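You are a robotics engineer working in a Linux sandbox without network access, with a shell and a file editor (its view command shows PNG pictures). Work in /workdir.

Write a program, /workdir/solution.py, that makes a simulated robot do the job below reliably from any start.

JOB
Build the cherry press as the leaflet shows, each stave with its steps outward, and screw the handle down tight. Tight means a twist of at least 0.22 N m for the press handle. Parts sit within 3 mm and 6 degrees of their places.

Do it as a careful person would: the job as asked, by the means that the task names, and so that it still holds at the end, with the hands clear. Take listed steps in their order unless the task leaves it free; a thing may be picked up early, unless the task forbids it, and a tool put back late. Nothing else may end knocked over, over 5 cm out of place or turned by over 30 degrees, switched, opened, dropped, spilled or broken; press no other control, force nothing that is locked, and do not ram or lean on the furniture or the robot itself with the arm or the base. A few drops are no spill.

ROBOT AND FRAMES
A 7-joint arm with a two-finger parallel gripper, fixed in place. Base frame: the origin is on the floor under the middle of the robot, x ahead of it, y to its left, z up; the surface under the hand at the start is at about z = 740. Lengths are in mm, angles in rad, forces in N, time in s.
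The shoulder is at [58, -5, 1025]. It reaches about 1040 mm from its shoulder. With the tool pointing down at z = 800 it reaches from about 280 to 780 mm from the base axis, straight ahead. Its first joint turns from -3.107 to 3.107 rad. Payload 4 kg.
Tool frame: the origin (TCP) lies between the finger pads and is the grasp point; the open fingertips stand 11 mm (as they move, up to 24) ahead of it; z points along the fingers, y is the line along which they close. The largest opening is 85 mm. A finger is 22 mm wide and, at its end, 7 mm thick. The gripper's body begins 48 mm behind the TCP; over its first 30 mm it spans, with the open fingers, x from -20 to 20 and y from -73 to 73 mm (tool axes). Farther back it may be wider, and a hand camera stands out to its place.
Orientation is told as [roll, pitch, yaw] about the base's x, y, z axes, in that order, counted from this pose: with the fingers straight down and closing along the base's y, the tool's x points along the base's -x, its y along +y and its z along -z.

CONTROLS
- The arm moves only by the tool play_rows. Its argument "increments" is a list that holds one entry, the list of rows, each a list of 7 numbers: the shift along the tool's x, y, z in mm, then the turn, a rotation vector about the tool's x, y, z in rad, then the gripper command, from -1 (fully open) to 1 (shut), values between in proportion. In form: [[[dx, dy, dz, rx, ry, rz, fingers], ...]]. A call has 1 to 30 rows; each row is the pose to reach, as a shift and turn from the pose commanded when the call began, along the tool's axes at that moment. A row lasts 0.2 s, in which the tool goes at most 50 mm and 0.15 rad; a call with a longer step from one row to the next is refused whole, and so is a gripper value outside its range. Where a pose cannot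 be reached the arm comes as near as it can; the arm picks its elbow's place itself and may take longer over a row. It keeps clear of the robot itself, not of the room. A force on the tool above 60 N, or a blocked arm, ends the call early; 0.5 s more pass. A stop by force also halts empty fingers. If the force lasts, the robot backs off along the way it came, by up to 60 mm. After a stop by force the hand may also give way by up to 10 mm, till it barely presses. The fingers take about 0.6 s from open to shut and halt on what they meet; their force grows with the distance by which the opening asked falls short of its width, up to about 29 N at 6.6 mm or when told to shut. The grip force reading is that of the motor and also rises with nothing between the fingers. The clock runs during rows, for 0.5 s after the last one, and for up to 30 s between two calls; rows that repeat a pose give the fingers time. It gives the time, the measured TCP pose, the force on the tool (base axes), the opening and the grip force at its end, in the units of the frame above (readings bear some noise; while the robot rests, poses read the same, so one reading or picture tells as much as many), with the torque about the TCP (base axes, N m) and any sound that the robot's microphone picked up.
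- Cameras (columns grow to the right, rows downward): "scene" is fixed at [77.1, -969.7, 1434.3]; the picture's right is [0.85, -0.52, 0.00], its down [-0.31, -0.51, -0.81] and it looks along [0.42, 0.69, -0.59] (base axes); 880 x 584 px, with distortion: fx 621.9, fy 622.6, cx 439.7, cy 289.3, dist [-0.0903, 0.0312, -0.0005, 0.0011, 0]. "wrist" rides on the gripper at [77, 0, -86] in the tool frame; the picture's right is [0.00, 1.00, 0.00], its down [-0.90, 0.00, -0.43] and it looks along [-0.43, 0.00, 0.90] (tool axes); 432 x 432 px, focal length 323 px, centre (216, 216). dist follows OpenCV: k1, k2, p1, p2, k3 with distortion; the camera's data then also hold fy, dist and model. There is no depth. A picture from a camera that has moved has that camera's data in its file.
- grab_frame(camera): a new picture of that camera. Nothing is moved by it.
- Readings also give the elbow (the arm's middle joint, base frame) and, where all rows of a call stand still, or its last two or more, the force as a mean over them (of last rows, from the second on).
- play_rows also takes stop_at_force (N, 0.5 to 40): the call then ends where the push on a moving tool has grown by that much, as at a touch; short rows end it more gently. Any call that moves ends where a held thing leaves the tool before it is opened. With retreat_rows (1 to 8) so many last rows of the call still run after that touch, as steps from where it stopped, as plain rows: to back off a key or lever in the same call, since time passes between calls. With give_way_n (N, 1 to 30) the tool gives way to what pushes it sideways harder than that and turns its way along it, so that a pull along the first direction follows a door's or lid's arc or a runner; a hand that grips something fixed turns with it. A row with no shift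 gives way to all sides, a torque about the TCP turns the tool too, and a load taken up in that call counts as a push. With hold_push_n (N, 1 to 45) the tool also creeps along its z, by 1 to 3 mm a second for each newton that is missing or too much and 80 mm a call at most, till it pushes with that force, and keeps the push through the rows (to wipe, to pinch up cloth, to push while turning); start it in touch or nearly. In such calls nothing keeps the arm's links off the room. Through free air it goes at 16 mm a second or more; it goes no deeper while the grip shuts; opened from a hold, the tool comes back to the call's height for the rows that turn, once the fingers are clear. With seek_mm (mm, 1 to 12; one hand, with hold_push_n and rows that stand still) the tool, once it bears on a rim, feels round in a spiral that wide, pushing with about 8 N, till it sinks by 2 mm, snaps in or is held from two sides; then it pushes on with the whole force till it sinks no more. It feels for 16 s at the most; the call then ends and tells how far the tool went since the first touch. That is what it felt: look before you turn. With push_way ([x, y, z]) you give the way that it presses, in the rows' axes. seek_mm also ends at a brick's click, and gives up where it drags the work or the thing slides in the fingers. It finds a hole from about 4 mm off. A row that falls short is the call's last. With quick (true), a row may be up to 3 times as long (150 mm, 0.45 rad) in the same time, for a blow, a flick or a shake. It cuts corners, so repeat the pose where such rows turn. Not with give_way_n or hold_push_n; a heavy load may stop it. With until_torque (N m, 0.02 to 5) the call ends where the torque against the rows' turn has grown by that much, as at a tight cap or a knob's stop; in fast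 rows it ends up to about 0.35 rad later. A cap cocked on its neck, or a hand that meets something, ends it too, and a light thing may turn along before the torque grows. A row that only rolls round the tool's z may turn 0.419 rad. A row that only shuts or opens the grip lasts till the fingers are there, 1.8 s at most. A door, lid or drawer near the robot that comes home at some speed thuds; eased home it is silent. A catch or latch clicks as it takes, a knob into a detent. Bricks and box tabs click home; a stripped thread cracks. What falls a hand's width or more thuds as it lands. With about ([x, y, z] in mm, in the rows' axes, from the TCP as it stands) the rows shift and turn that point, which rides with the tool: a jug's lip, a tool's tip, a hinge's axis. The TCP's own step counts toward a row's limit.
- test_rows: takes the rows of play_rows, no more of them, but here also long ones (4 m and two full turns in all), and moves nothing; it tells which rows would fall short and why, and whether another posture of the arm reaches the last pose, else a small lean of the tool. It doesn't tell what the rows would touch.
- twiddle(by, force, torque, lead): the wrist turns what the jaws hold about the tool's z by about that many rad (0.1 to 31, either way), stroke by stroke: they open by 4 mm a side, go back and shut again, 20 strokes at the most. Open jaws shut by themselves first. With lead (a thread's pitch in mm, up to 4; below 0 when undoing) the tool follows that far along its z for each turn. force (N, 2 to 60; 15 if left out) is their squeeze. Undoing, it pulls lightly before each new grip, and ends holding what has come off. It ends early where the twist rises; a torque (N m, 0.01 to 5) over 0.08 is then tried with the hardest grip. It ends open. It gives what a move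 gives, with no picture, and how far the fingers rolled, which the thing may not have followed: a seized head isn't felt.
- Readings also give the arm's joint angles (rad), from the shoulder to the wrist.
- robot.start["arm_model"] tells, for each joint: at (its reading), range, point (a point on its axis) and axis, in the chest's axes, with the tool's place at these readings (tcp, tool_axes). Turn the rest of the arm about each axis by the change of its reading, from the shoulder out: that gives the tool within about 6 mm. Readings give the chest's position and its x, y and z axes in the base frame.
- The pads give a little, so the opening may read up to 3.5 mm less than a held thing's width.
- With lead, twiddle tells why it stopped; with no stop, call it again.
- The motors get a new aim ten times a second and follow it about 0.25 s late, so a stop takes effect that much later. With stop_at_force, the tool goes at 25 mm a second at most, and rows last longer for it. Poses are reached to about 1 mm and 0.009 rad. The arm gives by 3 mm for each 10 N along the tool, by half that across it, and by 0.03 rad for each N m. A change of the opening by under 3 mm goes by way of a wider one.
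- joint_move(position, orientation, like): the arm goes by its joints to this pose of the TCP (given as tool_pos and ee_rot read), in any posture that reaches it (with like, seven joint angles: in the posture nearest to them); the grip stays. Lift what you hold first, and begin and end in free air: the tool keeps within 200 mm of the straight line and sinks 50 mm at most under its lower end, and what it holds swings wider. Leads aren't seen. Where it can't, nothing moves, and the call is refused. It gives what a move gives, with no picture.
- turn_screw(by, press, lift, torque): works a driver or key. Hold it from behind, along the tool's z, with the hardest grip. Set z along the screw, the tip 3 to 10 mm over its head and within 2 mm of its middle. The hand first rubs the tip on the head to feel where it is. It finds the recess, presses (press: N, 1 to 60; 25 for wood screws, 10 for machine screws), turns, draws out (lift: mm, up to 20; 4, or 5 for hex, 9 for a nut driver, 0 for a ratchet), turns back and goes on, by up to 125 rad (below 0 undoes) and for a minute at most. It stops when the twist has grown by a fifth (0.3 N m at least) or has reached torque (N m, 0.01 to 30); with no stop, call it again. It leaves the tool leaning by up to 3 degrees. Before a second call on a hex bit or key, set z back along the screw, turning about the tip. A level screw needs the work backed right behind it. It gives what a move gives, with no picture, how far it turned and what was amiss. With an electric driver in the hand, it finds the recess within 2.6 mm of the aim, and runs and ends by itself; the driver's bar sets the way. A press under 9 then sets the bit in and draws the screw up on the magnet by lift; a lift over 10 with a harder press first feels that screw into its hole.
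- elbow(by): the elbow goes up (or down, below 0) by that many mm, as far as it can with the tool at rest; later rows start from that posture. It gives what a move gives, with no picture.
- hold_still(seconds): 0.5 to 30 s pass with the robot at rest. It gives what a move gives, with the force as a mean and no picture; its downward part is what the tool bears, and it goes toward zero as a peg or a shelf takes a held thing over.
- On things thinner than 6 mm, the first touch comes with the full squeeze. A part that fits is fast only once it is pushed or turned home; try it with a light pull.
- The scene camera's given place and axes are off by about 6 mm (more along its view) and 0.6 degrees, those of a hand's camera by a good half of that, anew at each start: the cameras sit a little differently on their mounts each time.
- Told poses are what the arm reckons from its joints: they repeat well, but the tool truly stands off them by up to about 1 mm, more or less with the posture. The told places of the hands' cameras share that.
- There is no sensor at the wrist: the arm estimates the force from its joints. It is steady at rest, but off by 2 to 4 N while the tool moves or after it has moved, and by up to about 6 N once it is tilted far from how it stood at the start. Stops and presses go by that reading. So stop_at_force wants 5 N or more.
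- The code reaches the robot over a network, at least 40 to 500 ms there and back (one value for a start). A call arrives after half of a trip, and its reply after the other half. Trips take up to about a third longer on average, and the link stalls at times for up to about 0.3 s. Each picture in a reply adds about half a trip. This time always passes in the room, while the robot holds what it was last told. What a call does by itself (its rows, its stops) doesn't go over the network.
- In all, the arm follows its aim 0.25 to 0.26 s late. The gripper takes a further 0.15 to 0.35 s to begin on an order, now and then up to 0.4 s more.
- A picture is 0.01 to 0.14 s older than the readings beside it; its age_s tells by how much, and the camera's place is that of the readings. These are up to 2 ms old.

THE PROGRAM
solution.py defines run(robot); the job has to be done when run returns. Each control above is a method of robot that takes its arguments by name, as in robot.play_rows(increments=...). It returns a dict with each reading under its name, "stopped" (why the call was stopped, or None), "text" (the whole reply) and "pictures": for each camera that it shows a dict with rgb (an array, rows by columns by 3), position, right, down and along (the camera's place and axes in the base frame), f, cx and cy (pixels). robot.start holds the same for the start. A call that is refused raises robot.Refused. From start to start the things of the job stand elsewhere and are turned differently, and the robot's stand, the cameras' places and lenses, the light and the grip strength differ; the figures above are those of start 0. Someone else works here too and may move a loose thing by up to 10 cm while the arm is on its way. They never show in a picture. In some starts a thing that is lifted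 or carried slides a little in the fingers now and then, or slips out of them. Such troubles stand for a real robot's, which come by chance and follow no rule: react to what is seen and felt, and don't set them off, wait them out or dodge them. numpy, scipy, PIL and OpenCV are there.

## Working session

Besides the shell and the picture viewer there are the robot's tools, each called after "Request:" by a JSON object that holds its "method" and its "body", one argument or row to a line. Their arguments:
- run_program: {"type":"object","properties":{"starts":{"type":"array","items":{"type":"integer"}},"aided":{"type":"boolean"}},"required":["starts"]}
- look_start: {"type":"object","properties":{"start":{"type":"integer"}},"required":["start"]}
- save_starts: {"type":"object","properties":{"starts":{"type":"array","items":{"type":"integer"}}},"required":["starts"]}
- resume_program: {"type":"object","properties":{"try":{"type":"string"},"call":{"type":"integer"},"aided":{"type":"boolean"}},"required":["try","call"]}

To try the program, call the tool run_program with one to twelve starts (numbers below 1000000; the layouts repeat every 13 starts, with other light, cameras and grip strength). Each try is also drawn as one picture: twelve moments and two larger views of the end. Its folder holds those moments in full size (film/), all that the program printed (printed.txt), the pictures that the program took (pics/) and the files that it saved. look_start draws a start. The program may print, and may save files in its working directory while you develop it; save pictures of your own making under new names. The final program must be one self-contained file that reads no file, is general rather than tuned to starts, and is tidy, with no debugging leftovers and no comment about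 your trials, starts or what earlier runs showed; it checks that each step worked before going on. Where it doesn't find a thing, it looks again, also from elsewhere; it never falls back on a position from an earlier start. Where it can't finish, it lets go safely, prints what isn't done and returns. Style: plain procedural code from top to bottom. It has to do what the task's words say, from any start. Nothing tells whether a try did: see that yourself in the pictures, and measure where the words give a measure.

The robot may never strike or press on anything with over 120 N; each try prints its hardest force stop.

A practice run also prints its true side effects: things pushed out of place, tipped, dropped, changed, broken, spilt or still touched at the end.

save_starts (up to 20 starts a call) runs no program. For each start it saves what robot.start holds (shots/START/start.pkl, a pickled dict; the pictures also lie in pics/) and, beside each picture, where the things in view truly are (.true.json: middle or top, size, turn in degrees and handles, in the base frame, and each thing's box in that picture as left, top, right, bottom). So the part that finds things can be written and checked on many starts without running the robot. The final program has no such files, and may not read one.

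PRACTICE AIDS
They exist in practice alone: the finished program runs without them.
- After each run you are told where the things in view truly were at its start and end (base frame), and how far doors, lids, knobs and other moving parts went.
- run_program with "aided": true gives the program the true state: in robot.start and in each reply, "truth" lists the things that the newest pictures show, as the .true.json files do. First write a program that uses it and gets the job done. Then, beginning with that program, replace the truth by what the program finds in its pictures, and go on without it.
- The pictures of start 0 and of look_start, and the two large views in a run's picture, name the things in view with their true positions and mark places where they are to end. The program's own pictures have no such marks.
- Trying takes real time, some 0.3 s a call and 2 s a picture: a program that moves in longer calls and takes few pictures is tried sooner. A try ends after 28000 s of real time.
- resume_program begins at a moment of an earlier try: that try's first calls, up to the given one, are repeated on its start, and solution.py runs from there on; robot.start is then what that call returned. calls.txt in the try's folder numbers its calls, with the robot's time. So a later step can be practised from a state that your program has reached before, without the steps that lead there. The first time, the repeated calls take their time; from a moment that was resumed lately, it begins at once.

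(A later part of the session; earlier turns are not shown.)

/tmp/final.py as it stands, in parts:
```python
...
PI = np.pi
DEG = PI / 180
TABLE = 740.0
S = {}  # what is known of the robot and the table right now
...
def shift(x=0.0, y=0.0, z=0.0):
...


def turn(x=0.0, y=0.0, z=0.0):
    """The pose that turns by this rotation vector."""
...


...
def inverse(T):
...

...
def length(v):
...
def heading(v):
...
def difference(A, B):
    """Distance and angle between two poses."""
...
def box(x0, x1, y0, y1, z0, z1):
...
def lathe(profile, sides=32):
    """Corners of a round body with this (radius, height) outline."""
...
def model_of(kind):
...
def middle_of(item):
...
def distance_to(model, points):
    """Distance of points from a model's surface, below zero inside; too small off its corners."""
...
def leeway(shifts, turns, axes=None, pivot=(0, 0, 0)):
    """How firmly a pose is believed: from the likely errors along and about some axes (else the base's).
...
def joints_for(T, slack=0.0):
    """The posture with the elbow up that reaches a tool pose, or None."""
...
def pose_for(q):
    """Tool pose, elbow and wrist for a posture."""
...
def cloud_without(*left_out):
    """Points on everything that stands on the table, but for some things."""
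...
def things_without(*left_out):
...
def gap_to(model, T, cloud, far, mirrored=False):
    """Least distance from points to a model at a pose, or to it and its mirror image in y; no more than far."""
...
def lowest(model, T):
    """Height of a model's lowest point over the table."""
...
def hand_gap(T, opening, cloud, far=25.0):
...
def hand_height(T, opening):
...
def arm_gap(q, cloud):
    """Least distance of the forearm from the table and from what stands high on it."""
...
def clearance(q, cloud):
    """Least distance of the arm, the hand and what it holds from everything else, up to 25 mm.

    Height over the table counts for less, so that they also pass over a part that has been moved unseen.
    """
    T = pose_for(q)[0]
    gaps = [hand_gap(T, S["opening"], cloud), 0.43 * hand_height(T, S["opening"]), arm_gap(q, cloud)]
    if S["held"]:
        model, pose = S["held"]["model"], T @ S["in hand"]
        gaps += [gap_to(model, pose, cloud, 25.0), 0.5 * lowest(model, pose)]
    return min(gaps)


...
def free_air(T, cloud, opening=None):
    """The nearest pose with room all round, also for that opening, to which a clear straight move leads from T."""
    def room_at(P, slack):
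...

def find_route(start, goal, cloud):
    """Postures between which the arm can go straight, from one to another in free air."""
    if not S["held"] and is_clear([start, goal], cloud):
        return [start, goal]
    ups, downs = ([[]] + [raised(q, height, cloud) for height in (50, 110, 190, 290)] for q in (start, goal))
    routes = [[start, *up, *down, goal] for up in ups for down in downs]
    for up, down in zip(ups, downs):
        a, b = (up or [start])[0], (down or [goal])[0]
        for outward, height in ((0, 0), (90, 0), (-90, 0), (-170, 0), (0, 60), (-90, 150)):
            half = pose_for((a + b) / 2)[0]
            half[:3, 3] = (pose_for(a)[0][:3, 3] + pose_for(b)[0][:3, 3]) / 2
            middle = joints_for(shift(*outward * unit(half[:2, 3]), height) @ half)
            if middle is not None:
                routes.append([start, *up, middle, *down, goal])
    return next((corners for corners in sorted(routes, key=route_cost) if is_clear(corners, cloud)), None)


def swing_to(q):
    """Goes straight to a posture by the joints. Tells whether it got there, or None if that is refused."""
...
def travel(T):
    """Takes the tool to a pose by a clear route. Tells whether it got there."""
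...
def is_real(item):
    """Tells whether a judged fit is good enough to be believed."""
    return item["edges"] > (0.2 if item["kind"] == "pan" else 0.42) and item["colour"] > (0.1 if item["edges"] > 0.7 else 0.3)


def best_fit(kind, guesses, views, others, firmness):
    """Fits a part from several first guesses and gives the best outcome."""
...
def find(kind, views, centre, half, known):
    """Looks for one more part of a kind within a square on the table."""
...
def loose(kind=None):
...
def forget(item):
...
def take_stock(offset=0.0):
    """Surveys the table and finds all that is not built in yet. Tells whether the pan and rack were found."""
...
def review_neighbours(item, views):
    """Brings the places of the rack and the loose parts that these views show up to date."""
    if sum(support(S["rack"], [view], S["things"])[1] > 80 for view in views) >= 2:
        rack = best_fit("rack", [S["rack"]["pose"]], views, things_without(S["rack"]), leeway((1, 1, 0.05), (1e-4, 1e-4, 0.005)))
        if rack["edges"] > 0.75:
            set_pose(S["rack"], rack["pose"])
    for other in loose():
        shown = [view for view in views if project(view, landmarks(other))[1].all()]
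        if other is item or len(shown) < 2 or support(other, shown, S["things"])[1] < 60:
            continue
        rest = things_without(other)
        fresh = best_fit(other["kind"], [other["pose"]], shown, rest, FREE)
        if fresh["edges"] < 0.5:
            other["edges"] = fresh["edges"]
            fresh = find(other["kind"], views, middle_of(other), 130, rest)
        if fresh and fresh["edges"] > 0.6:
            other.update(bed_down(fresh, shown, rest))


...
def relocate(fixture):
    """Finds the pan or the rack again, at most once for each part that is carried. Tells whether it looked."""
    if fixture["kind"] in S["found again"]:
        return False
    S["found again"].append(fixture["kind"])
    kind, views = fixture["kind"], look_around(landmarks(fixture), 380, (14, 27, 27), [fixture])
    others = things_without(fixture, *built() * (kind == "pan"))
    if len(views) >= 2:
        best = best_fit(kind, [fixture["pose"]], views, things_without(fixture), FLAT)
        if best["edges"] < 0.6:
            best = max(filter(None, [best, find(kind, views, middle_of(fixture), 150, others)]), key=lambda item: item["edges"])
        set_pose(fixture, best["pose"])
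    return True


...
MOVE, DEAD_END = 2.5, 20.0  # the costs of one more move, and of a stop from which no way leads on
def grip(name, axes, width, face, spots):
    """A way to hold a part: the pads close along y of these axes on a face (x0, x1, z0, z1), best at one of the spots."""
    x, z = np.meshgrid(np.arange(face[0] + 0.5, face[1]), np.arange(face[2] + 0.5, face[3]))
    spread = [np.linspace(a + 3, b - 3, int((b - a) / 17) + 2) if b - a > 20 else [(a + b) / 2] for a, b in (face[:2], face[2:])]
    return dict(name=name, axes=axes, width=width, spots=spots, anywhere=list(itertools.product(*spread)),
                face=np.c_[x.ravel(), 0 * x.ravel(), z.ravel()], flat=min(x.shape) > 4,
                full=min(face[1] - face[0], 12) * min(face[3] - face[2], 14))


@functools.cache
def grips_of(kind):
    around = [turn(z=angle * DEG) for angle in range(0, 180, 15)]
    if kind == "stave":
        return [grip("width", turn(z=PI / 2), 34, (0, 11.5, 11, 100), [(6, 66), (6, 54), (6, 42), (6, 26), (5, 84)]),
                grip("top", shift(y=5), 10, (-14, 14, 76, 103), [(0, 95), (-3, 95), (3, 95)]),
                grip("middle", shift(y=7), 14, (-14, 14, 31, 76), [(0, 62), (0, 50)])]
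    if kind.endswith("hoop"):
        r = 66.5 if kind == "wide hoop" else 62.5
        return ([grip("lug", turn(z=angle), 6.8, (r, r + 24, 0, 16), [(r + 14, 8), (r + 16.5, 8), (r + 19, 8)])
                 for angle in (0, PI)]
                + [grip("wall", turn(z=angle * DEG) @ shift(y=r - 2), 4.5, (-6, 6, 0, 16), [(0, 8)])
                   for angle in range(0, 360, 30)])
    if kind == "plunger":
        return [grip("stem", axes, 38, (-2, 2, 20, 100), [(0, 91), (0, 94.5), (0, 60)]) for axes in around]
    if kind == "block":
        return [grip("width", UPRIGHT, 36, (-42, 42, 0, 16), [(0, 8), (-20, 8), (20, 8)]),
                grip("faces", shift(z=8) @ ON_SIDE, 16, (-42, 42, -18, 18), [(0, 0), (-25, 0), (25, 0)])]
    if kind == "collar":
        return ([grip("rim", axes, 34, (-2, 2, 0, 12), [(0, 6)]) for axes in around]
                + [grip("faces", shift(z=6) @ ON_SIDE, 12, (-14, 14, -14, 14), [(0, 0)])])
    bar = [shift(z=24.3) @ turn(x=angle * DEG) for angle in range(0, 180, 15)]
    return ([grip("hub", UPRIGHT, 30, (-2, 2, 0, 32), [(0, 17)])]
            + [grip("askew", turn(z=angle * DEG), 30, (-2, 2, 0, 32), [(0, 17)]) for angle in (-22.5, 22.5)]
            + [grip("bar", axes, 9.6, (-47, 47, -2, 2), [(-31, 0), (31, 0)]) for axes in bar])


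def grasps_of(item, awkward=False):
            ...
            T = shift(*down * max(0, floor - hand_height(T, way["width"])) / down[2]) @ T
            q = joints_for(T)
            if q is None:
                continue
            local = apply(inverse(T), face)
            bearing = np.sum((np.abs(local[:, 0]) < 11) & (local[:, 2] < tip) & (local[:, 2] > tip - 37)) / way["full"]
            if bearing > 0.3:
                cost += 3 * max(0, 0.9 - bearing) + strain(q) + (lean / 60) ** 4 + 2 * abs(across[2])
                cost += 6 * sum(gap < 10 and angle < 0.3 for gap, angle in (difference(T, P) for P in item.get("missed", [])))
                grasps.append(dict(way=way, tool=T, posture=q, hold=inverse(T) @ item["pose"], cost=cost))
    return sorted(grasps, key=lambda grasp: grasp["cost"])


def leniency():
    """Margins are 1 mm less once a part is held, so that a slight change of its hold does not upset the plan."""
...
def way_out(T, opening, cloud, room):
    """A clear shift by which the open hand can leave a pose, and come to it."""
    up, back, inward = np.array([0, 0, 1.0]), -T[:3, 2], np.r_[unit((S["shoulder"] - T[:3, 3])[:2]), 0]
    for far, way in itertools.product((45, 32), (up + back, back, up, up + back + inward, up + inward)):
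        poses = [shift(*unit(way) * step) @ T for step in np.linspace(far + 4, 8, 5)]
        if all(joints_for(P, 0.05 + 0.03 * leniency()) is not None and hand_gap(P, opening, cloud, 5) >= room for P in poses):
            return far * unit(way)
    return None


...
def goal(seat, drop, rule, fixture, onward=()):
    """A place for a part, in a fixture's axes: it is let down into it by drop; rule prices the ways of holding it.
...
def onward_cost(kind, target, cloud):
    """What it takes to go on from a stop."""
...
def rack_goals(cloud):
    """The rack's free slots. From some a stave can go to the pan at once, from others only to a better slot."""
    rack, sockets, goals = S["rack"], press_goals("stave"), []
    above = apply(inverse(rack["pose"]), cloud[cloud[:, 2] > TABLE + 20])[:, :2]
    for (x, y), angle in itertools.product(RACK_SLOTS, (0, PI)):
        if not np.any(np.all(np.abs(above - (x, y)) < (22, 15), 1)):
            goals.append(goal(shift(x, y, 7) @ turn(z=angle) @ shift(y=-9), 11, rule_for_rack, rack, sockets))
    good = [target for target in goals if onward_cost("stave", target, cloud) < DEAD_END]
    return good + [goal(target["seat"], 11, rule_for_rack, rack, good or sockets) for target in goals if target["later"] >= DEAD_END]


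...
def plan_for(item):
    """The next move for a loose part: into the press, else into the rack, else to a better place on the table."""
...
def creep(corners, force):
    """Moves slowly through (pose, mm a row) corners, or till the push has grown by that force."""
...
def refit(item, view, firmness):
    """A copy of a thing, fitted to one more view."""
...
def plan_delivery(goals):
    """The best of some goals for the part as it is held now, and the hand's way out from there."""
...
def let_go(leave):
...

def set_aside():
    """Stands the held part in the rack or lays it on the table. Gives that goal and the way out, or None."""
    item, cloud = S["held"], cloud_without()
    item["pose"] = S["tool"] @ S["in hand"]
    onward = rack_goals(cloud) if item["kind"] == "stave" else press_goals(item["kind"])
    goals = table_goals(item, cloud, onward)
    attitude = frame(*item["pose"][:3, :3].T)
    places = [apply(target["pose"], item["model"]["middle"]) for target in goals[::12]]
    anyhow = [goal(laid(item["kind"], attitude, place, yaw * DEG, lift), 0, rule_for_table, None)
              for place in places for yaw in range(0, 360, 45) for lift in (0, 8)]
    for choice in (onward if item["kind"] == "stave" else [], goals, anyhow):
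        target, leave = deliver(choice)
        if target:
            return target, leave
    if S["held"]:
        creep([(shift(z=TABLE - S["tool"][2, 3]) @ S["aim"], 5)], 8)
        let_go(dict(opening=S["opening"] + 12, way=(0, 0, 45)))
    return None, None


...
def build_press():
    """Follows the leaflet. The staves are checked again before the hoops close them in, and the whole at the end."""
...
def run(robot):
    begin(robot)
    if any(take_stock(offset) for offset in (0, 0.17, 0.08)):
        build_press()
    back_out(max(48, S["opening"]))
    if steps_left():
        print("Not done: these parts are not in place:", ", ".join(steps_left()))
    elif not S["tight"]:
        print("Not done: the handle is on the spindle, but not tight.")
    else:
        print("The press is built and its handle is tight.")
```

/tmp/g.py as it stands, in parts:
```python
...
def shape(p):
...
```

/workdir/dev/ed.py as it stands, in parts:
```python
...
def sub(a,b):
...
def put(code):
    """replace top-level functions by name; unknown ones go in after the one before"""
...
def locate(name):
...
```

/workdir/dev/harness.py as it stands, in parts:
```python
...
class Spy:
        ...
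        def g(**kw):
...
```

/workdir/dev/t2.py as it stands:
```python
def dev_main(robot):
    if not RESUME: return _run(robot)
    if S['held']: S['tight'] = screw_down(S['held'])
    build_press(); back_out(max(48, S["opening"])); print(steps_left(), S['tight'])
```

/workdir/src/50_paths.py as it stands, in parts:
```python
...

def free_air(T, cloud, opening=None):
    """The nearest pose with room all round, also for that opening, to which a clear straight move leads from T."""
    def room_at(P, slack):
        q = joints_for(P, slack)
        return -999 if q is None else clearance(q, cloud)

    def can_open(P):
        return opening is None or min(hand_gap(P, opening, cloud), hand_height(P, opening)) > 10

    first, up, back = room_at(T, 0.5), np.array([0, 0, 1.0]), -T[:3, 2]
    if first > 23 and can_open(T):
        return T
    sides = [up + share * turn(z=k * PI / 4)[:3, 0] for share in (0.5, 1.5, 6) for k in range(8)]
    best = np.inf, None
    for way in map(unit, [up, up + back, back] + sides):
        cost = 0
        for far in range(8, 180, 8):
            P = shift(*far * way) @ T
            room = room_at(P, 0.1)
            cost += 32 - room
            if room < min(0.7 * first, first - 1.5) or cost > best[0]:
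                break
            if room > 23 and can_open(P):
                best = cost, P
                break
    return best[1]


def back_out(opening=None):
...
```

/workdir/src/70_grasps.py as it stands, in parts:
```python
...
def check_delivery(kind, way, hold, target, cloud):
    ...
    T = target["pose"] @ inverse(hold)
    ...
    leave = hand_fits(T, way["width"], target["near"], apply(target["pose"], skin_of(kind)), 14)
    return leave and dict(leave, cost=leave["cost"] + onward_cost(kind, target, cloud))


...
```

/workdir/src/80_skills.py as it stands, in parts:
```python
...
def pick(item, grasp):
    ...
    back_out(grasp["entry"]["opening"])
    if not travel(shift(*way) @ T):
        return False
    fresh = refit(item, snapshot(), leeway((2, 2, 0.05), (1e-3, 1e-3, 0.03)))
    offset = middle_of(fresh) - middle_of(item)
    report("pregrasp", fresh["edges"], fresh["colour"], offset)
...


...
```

```bash
cd /workdir && export OMP_NUM_THREADS=1 && cat dev/lib.py | head -30; ls dev; cat > /tmp/d7.py <<'EOF'
exec(open('/workdir/dev/lib.py').read())
np.set_printoptions(precision=2,suppress=True,linewidth=150)
S.update(pickle.load(open('/tmp/dry_L7_0.pkl','rb')))
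it=loose('stave')[0];print(middle_of(it),S['pan']['pose'][:3,3],middle_of(S['rack']))
p=plan_for(it);g=p['grasp'];t=p['goal'];print(p['cost'],g['way']['name'],g['posture'])
forget(it);S.update({'held':it,'way':g['way'],'in hand':g['hold'],'opening':10})
T=g['tool'];S['aim']=S['tool']=shift(*g['lift'][-1])@T;S['reply']['joint angles']=np.insert(joints_for(S['tool']),2,0)
tg,lv=plan_delivery(p['goals']);print(tg is not None)
T=shift(z=tg['drop']+25)@tg['pose']@inverse(g['hold']);cl=cloud_without()
print(joints_for(T,.5),clearance(joints_for(T,.5),cl),T)
print(free_air(T,cl))
up=np.array([0,0,1.]);back=-T[:3,2]
for way in map(unit,[up,up+back,back]):
    print([ (lambda q: None if q is None else round(float(clearance(q,cl)),1))(joints_for(shift(*far*way)@T,.1)) for far in range(0,180,8)])
EOF
python3 /tmp/d7.py
```

```text
import glob,time,json,os,sys
exec(open('/workdir/dev/util.py').read())
for _f in sorted(glob.glob('/workdir/src/*.py')): exec(compile(open(_f).read(),_f,'exec'))
S['mount']=TOLD_MOUNT.copy()
exec(open('/workdir/dev/draw.py').read())
S['scene mount']=np.eye(4)
def load_run(d):
    global VIEWS
    VIEWS={v['n']:v for v in pickle.load(open(d+'/views.pkl','rb'))}
def load_state(p):
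    S.clear();S.update(pickle.load(open(p,'rb')))
    for it in S['things']+([S['held']] if S['held'] else []): it['model']=model_of(it['kind'])
def get_view(n):
    r=VIEWS[n];p=dict(r['meta'],rgb=cv2.imdecode(np.frombuffer(r['png'],np.uint8),1))
    if r['gain'] is not None: S['hand gain']=r['gain']
    S['mount']=r['mount']
    v=make_view(p,r['opening'] if r['cam']=='wrist' else None)
    v['things']=[dict(t,model=model_of(t['kind'])) for t in r['things']];v['truth']=r['truth']
    v['held']=r['held'] and dict(r['held'],model=model_of(r['held']['kind']),pose=v['pose']@r['hold'])
    return v
P.json
aside.py
base0.py
cal.pkl
cal.py
colours.py
confuse.py
det.py
draw.py
dry.py
ed.py
final.py
harness.py
holds.py
lg.sh
lib.py
lib0.py
lint.py
mk.py
mk.sh
moves.py
plans.py
reach.py
shapefit.py
shapes_p.py
show.py
slides.py
sum.py
t1.py
t2.py
t3.py
t_survey.py
util.py
zoom.py
[296.67 431.15 800.53] [569.53 270.98 739.59] [353.24 452.37 748.93]
1.2657598408943245 top [ 1.01  0.95  1.06 -0.1   1.56 -0.21]
True
[0.62 1.16 0.33 0.36 1.91 0.97] 5.09429 [[  0.05   1.    -0.02 622.84]
 [  0.91  -0.05  -0.42 275.1 ]
 [ -0.42  -0.    -0.91 936.53]
 [  0.     0.     0.     1.  ]]
None
[5.1, 5.1, 5.1, 5.1, None, None, None, None, None, None, None, None, None, None, None, None, None, None, None, None, None, None, None]
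[5.1, 3.4, 2.1, None, None, None, None, None, None, None, None, None, None, None, None, None, None, None, None, None, None, None, None]
[5.1, 2.1, 0.7, None, None, None, None, None, None, None, None, None, None, None, None, None, None, None, None, None, None, None, None]
```

```bash
cd /workdir && export OMP_NUM_THREADS=1 && cat dev/ed.py && cat > /tmp/e.py <<'EOF'
exec(open('/workdir/dev/ed.py').read())
put('''def clearance(q, cloud, load=None):
    """Least distance of the arm, the hand and what it holds from everything else, up to 25 mm.

    Height over the table counts for less, so that they also pass over a part that has been moved unseen.
    A load (opening, model, hold) stands in for what is held now.
    """
    T = pose_for(q)[0]
    opening, model, hold = load or (S["opening"], S["held"] and S["held"]["model"], S.get("in hand"))
    gaps = [hand_gap(T, opening, cloud), 0.43 * hand_height(T, opening), arm_gap(q, cloud)]
    if model:
        gaps += [gap_to(model, T @ hold, cloud, 25.0), 0.5 * lowest(model, T @ hold)]
    return min(gaps)
''')
sub('def free_air(T, cloud, opening=None):','def free_air(T, cloud, opening=None, load=None):')
sub('return -999 if q is None else clearance(q, cloud)','return -999 if q is None else clearance(q, cloud, load)')
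sub('room = room_at(P, 0.1)','room = room_at(P, 0.06 + 0.04 * leniency() if load else 0.1)')
sub('''                best = cost, P
                break
    return best[1]''','''                best = cost, P
                break
        if load and best[1] is not None:
            break
    return best[1]''')
sub('''    """The nearest pose with room all round, also for that opening, to which a clear straight move leads from T."""''',
'''    """The nearest pose with room all round, also for that opening, to which a clear straight move leads from T.

    For a load that is only thought of, any such pose will do.
    """''')
sub('''    return leave and dict(leave, cost=leave["cost"] + onward_cost(kind, target, cloud))''',
'''    if leave and target["fixture"] is S["pan"]:
        load = way["width"], model_of(kind), hold
        if free_air(shift(z=target["drop"] + 25) @ T, target["near"], load=load) is None:
            return None
    return leave and dict(leave, cost=leave["cost"] + onward_cost(kind, target, cloud))''')
sub('''    if not travel(shift(*way) @ T):
        return False
''','''    if not travel(shift(*way) @ T):
        item.setdefault("missed", []).append(T)
        return False
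''')
EOF
python3 /tmp/e.py && python3 dev/dry.py lay/L7.pkl
```

```text
import glob
def sub(a,b):
    hits=[f for f in glob.glob('/workdir/src/*.py') if a in open(f).read()]
    assert len(hits)==1 and open(hits[0]).read().count(a)==1,(a,hits)
    s=open(hits[0]).read();open(hits[0],'w').write(s.replace(a,b))
def put(code):
    """replace top-level functions by name; unknown ones go in after the one before"""
    import re,ast
    prev=None
    lines=code.split('\n')
    for node in ast.parse(code).body:
        text='\n'.join(lines[min([node.lineno]+[d.lineno for d in node.decorator_list])-1:node.end_lineno])
        hit=locate(node.name)
        if hit: f,a,b,L=hit;L[a:b]=[text]
        else: f,a,b,L=locate(prev);L[b:b]=['','',text]
        open(f,'w').write('\n'.join(L));prev=node.name
def locate(name):
    import ast
    for f in glob.glob('/workdir/src/*.py'):
        s=open(f).read()
        for n in ast.parse(s).body:
            if isinstance(n,ast.FunctionDef) and n.name==name: return f,min([n.lineno]+[d.lineno for d in n.decorator_list])-1,n.end_lineno,s.split('\n')
def drop(name):
    f,a,b,L=locate(name);L[a:b+2]=[];open(f,'w').write('\n'.join(L))
L7.pkl 0 OK 55s ok ok ok ok ok ok st>none[530. 443.] [push 1] st>T11 ok st>T ok wi>P na>P pl>P bl>P bl>P co>P ha>T ha>P
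```

```bash
cd /workdir && export OMP_NUM_THREADS=1 && cat > /tmp/e.py <<'EOF'
exec(open('/workdir/dev/ed.py').read())
sub('''    if S["held"]:
        creep([(shift(z=TABLE - S["tool"][2, 3]) @ S["aim"], 5)], 8)
        let_go(dict(opening=S["opening"] + 12, way=(0, 0, 45)))
    return None, None
''','''    put_down()
    return None, None
''')
sub('''def set_aside():''','''def put_down():
    """Lowers whatever is held till it rests on something, and lets go of it."""
    if S["held"]:
        creep([(shift(z=TABLE - S["tool"][2, 3]) @ S["aim"], 5)], 8)
        let_go(dict(opening=S["opening"] + 12, way=(0, 0, 45)))


def set_aside():''')
sub('''    if any(take_stock(offset) for offset in (0, 0.17, 0.08)):
        build_press()
''','''    try:
        if any(take_stock(offset) for offset in (0, 0.17, 0.08)):
            build_press()
    except robot.Refused as refusal:
        print("The robot refused a move:", refusal)
        put_down()
''')
sub('''    return item["edges"] > (0.2 if item["kind"] == "pan" else 0.42) and item["colour"] > (0.1 if item["edges"] > 0.7 else 0.3)''',
'''    edges = item["edges"]
    return edges > (0.2 if item["kind"] == "pan" else 0.42) and item["colour"] > (0.1 if edges > 0.7 else 0.3)''')
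sub('''        rack = best_fit("rack", [S["rack"]["pose"]], views, things_without(S["rack"]), leeway((1, 1, 0.05), (1e-4, 1e-4, 0.005)))''',
'''        firmness = leeway((1, 1, 0.05), (1e-4, 1e-4, 0.005))
        rack = best_fit("rack", [S["rack"]["pose"]], views, things_without(S["rack"]), firmness)''')
sub('''            best = max(filter(None, [best, find(kind, views, middle_of(fixture), 150, others)]), key=lambda item: item["edges"])''',
'''            elsewhere = find(kind, views, middle_of(fixture), 150, others)
            best = elsewhere if elsewhere and elsewhere["edges"] > best["edges"] else best''')
sub('''    spread = [np.linspace(a + 3, b - 3, int((b - a) / 17) + 2) if b - a > 20 else [(a + b) / 2] for a, b in (face[:2], face[2:])]''',
'''    spread = [np.linspace(a + 3, b - 3, int((b - a) / 17) + 2) if b - a > 20 else [(a + b) / 2]
              for a, b in (face[:2], face[2:])]''')
sub('''                cost += 6 * sum(gap < 10 and angle < 0.3 for gap, angle in (difference(T, P) for P in item.get("missed", [])))''',
'''                misses = [difference(T, P) for P in item.get("missed", [])]
                cost += 6 * sum(gap < 10 and angle < 0.3 for gap, angle in misses)''')
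sub('''        if all(joints_for(P, 0.05 + 0.03 * leniency()) is not None and hand_gap(P, opening, cloud, 5) >= room for P in poses):''',
'''        if all(joints_for(P, 0.05 + 0.03 * leniency()) is not None and hand_gap(P, opening, cloud, 5) >= room
               for P in poses):''')
sub('''    return good + [goal(target["seat"], 11, rule_for_rack, rack, good or sockets) for target in goals if target["later"] >= DEAD_END]''',
'''    poor = [target for target in goals if target["later"] >= DEAD_END]
    return good + [goal(target["seat"], 11, rule_for_rack, rack, good or sockets) for target in poor]''')
f,a,b,L=locate('find_route');put('\n'.join(L[a:b]).replace('goal','end'))
f,a,b,L=locate('grips_of');put('\n'.join(L[a:b]).replace('around','radial'))
EOF
python3 /tmp/e.py && python3 dev/final.py /tmp/final.py && python3 dev/lint.py /tmp/final.py; awk 'length>120 {print length": "$0}' /tmp/final.py
```

```text
unused {'run'}
unused local rule_for_rack {'way'}
unused local rule_for_table {'way', 'hold'}
unused local rule_for_plunger {'way', 'hold'}
unused local rule_for_spindle {'way', 'hold'}
unused local rule_for_handle {'hold'}
long lines 0
124:     inner, outer = box(-1, 1, half + 2, half + 14, tip - 50, tip - 38), box(-1, 1, half + 20, half + 31, tip - 56, tip - 46)
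125:     rest = [box(-15, 15, -20, 20, -70, -47), box(-22, 22, -44, 44, -95, -63), lathe([(40, -84), (50, -105), (52, -330)], 12),
121:     """A posture that holds the tool so much higher, moved aside as far as a clear way there takes; in a list, if any."""
123:     plain = np.abs(b - a).max() < 2.4 and length(half - (first + last) / 2) < 150 and half[2] > min(first[2], last[2]) - 25
123:     return (inside / inside.sum() - (0.5 if kind == "stave" else 0.9) * outside / outside.sum()).astype(np.float32), height
122:     return length(offset[:2]) < 3 and -5 < offset[2] < 2.5 and distance_to(model, corners).max() < 0.075 * model["radius"]
125:     common = views[0] | {"tones": np.median([view["tones"] for view in close + views], 0), "pose": aloft, "of fingers": True}
122:     """A way to hold a part: the pads close along y of these axes on a face (x0, x1, z0, z1), best at one of the spots."""
122:     """The cost of bringing a part that is held like this from a posture to a goal, or None where that is out of reach."""
123:     cost = ((reach - 560) / 130) ** 2 - np.minimum(room, 60) / 40 + length(grid - middle_of(item)) / 350 + 99 * (room < 10)
122:         attitude = turn(z=bearing) @ turn(y=-lean * DEG) @ turn(z=(heading(way) - bearing if roll is None else roll) + PI)
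124:                 cost = 3 * jammed[count, 1] - gaps[count, 1] / 15 + ((length((place - S["shoulder"])[:2]) - 560) / 150) ** 2
123:         fits.append(refit(item, view, leeway((aside, 0.3 + 10 * twist, slide), (twist, swing, twist), tool @ pads, pivot)))
121:     One picture tells little about depth, so the part counts as having slid or swung only where that fits clearly better.
125:             if other["edges"] > max(0.45, best["edges"] + margin) and other["merit"] > max(20, best["merit"] + 220 * margin):
```

```bash
cd /workdir && export OMP_NUM_THREADS=1 && cat > /tmp/e.py <<'EOF'
exec(open('/workdir/dev/ed.py').read())
sub('''    inner, outer = box(-1, 1, half + 2, half + 14, tip - 50, tip - 38), box(-1, 1, half + 20, half + 31, tip - 56, tip - 46)''',
'''    inner = box(-1, 1, half + 2, half + 14, tip - 50, tip - 38)
    outer = box(-1, 1, half + 20, half + 31, tip - 56, tip - 46)''')
sub('''box(-22, 22, -44, 44, -95, -63), lathe(''','''box(-22, 22, -44, 44, -95, -63),
            lathe(''')
sub('''"""A posture that holds the tool so much higher, moved aside as far as a clear way there takes; in a list, if any."""''',
'''"""A posture that holds the tool so much higher, as far aside as a clear way there takes; in a list, if any."""''')
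sub('''    plain = np.abs(b - a).max() < 2.4 and length(half - (first + last) / 2) < 150 and half[2] > min(first[2], last[2]) - 25
    arrived = swing_to(b) if plain else None''',
'''    straight = length(half - (first + last) / 2) < 150 and half[2] > min(first[2], last[2]) - 25
    arrived = swing_to(b) if straight and np.abs(b - a).max() < 2.4 else None''')
sub('''    return (inside / inside.sum() - (0.5 if kind == "stave" else 0.9) * outside / outside.sum()).astype(np.float32), height''',
'''    shape = inside / inside.sum() - (0.5 if kind == "stave" else 0.9) * outside / outside.sum()
    return shape.astype(np.float32), height''')
sub('''    return length(offset[:2]) < 3 and -5 < offset[2] < 2.5 and distance_to(model, corners).max() < 0.075 * model["radius"]''',
'''    square = distance_to(model, corners).max() < 0.075 * model["radius"]
    return square and length(offset[:2]) < 3 and -5 < offset[2] < 2.5''')
sub('''    common = views[0] | {"tones": np.median([view["tones"] for view in close + views], 0), "pose": aloft, "of fingers": True}''',
'''    tones = np.median([view["tones"] for view in close + views], 0)
    common = views[0] | {"tones": tones, "pose": aloft, "of fingers": True}''')
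sub('''"""A way to hold a part: the pads close along y of these axes on a face (x0, x1, z0, z1), best at one of the spots."""''',
'''"""A way to hold a part: the pads close along y of these axes on a face (x0, x1, z0, z1), best at some spots."""''')
sub('''"""The cost of bringing a part that is held like this from a posture to a goal, or None where that is out of reach."""''',
'''"""The cost of bringing a part that is held like this from a posture to a goal, or None if out of reach."""''')
sub('''    cost = ((reach - 560) / 130) ** 2 - np.minimum(room, 60) / 40 + length(grid - middle_of(item)) / 350 + 99 * (room < 10)''',
'''    cost = ((reach - 560) / 130) ** 2 - np.minimum(room, 60) / 40 + length(grid - middle_of(item)) / 350
    cost += 99 * (room < 10)''')
sub('''        attitude = turn(z=bearing) @ turn(y=-lean * DEG) @ turn(z=(heading(way) - bearing if roll is None else roll) + PI)''',
'''        spin = heading(way) - bearing if roll is None else roll
        attitude = turn(z=bearing) @ turn(y=-lean * DEG) @ turn(z=spin + PI)''')
sub('''                cost = 3 * jammed[count, 1] - gaps[count, 1] / 15 + ((length((place - S["shoulder"])[:2]) - 560) / 150) ** 2
                cost += count / 15 + max(''','''                cost = 3 * jammed[count, 1] - gaps[count, 1] / 15 + count / 15
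                cost += ((length((place - S["shoulder"])[:2]) - 560) / 150) ** 2
                cost += max(''')
sub('''        fits.append(refit(item, view, leeway((aside, 0.3 + 10 * twist, slide), (twist, swing, twist), tool @ pads, pivot)))''',
'''        firmness = leeway((aside, 0.3 + 10 * twist, slide), (twist, swing, twist), tool @ pads, pivot)
        fits.append(refit(item, view, firmness))''')
sub('''One picture tells little about depth, so the part counts as having slid or swung only where that fits clearly better.''',
'''One picture tells little about depth, so a slide or a swing counts only where it fits clearly better.''')
sub('''            if other["edges"] > max(0.45, best["edges"] + margin) and other["merit"] > max(20, best["merit"] + 220 * margin):''',
'''            if (other["edges"] > max(0.45, best["edges"] + margin)
                    and other["merit"] > max(20, best["merit"] + 220 * margin)):''')
EOF
python3 /tmp/e.py && python3 dev/final.py /tmp/final.py && python3 dev/lint.py /tmp/final.py | head -3; awk 'length>120' /tmp/final.py | wc -l; python3 dev/mk.py dev/t2.py; cp -r src /tmp/src_018
(for s in 11 12 13 14; do for l in lay/L*.pkl; do echo $l $s; done; done | nohup xargs -P2 -n2 timeout 500 python3 dev/dry.py > /tmp/dry2.txt 2>&1 &)
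```

```text
unused {'run'}
unused local rule_for_rack {'way'}
unused local rule_for_table {'hold', 'way'}
0
```

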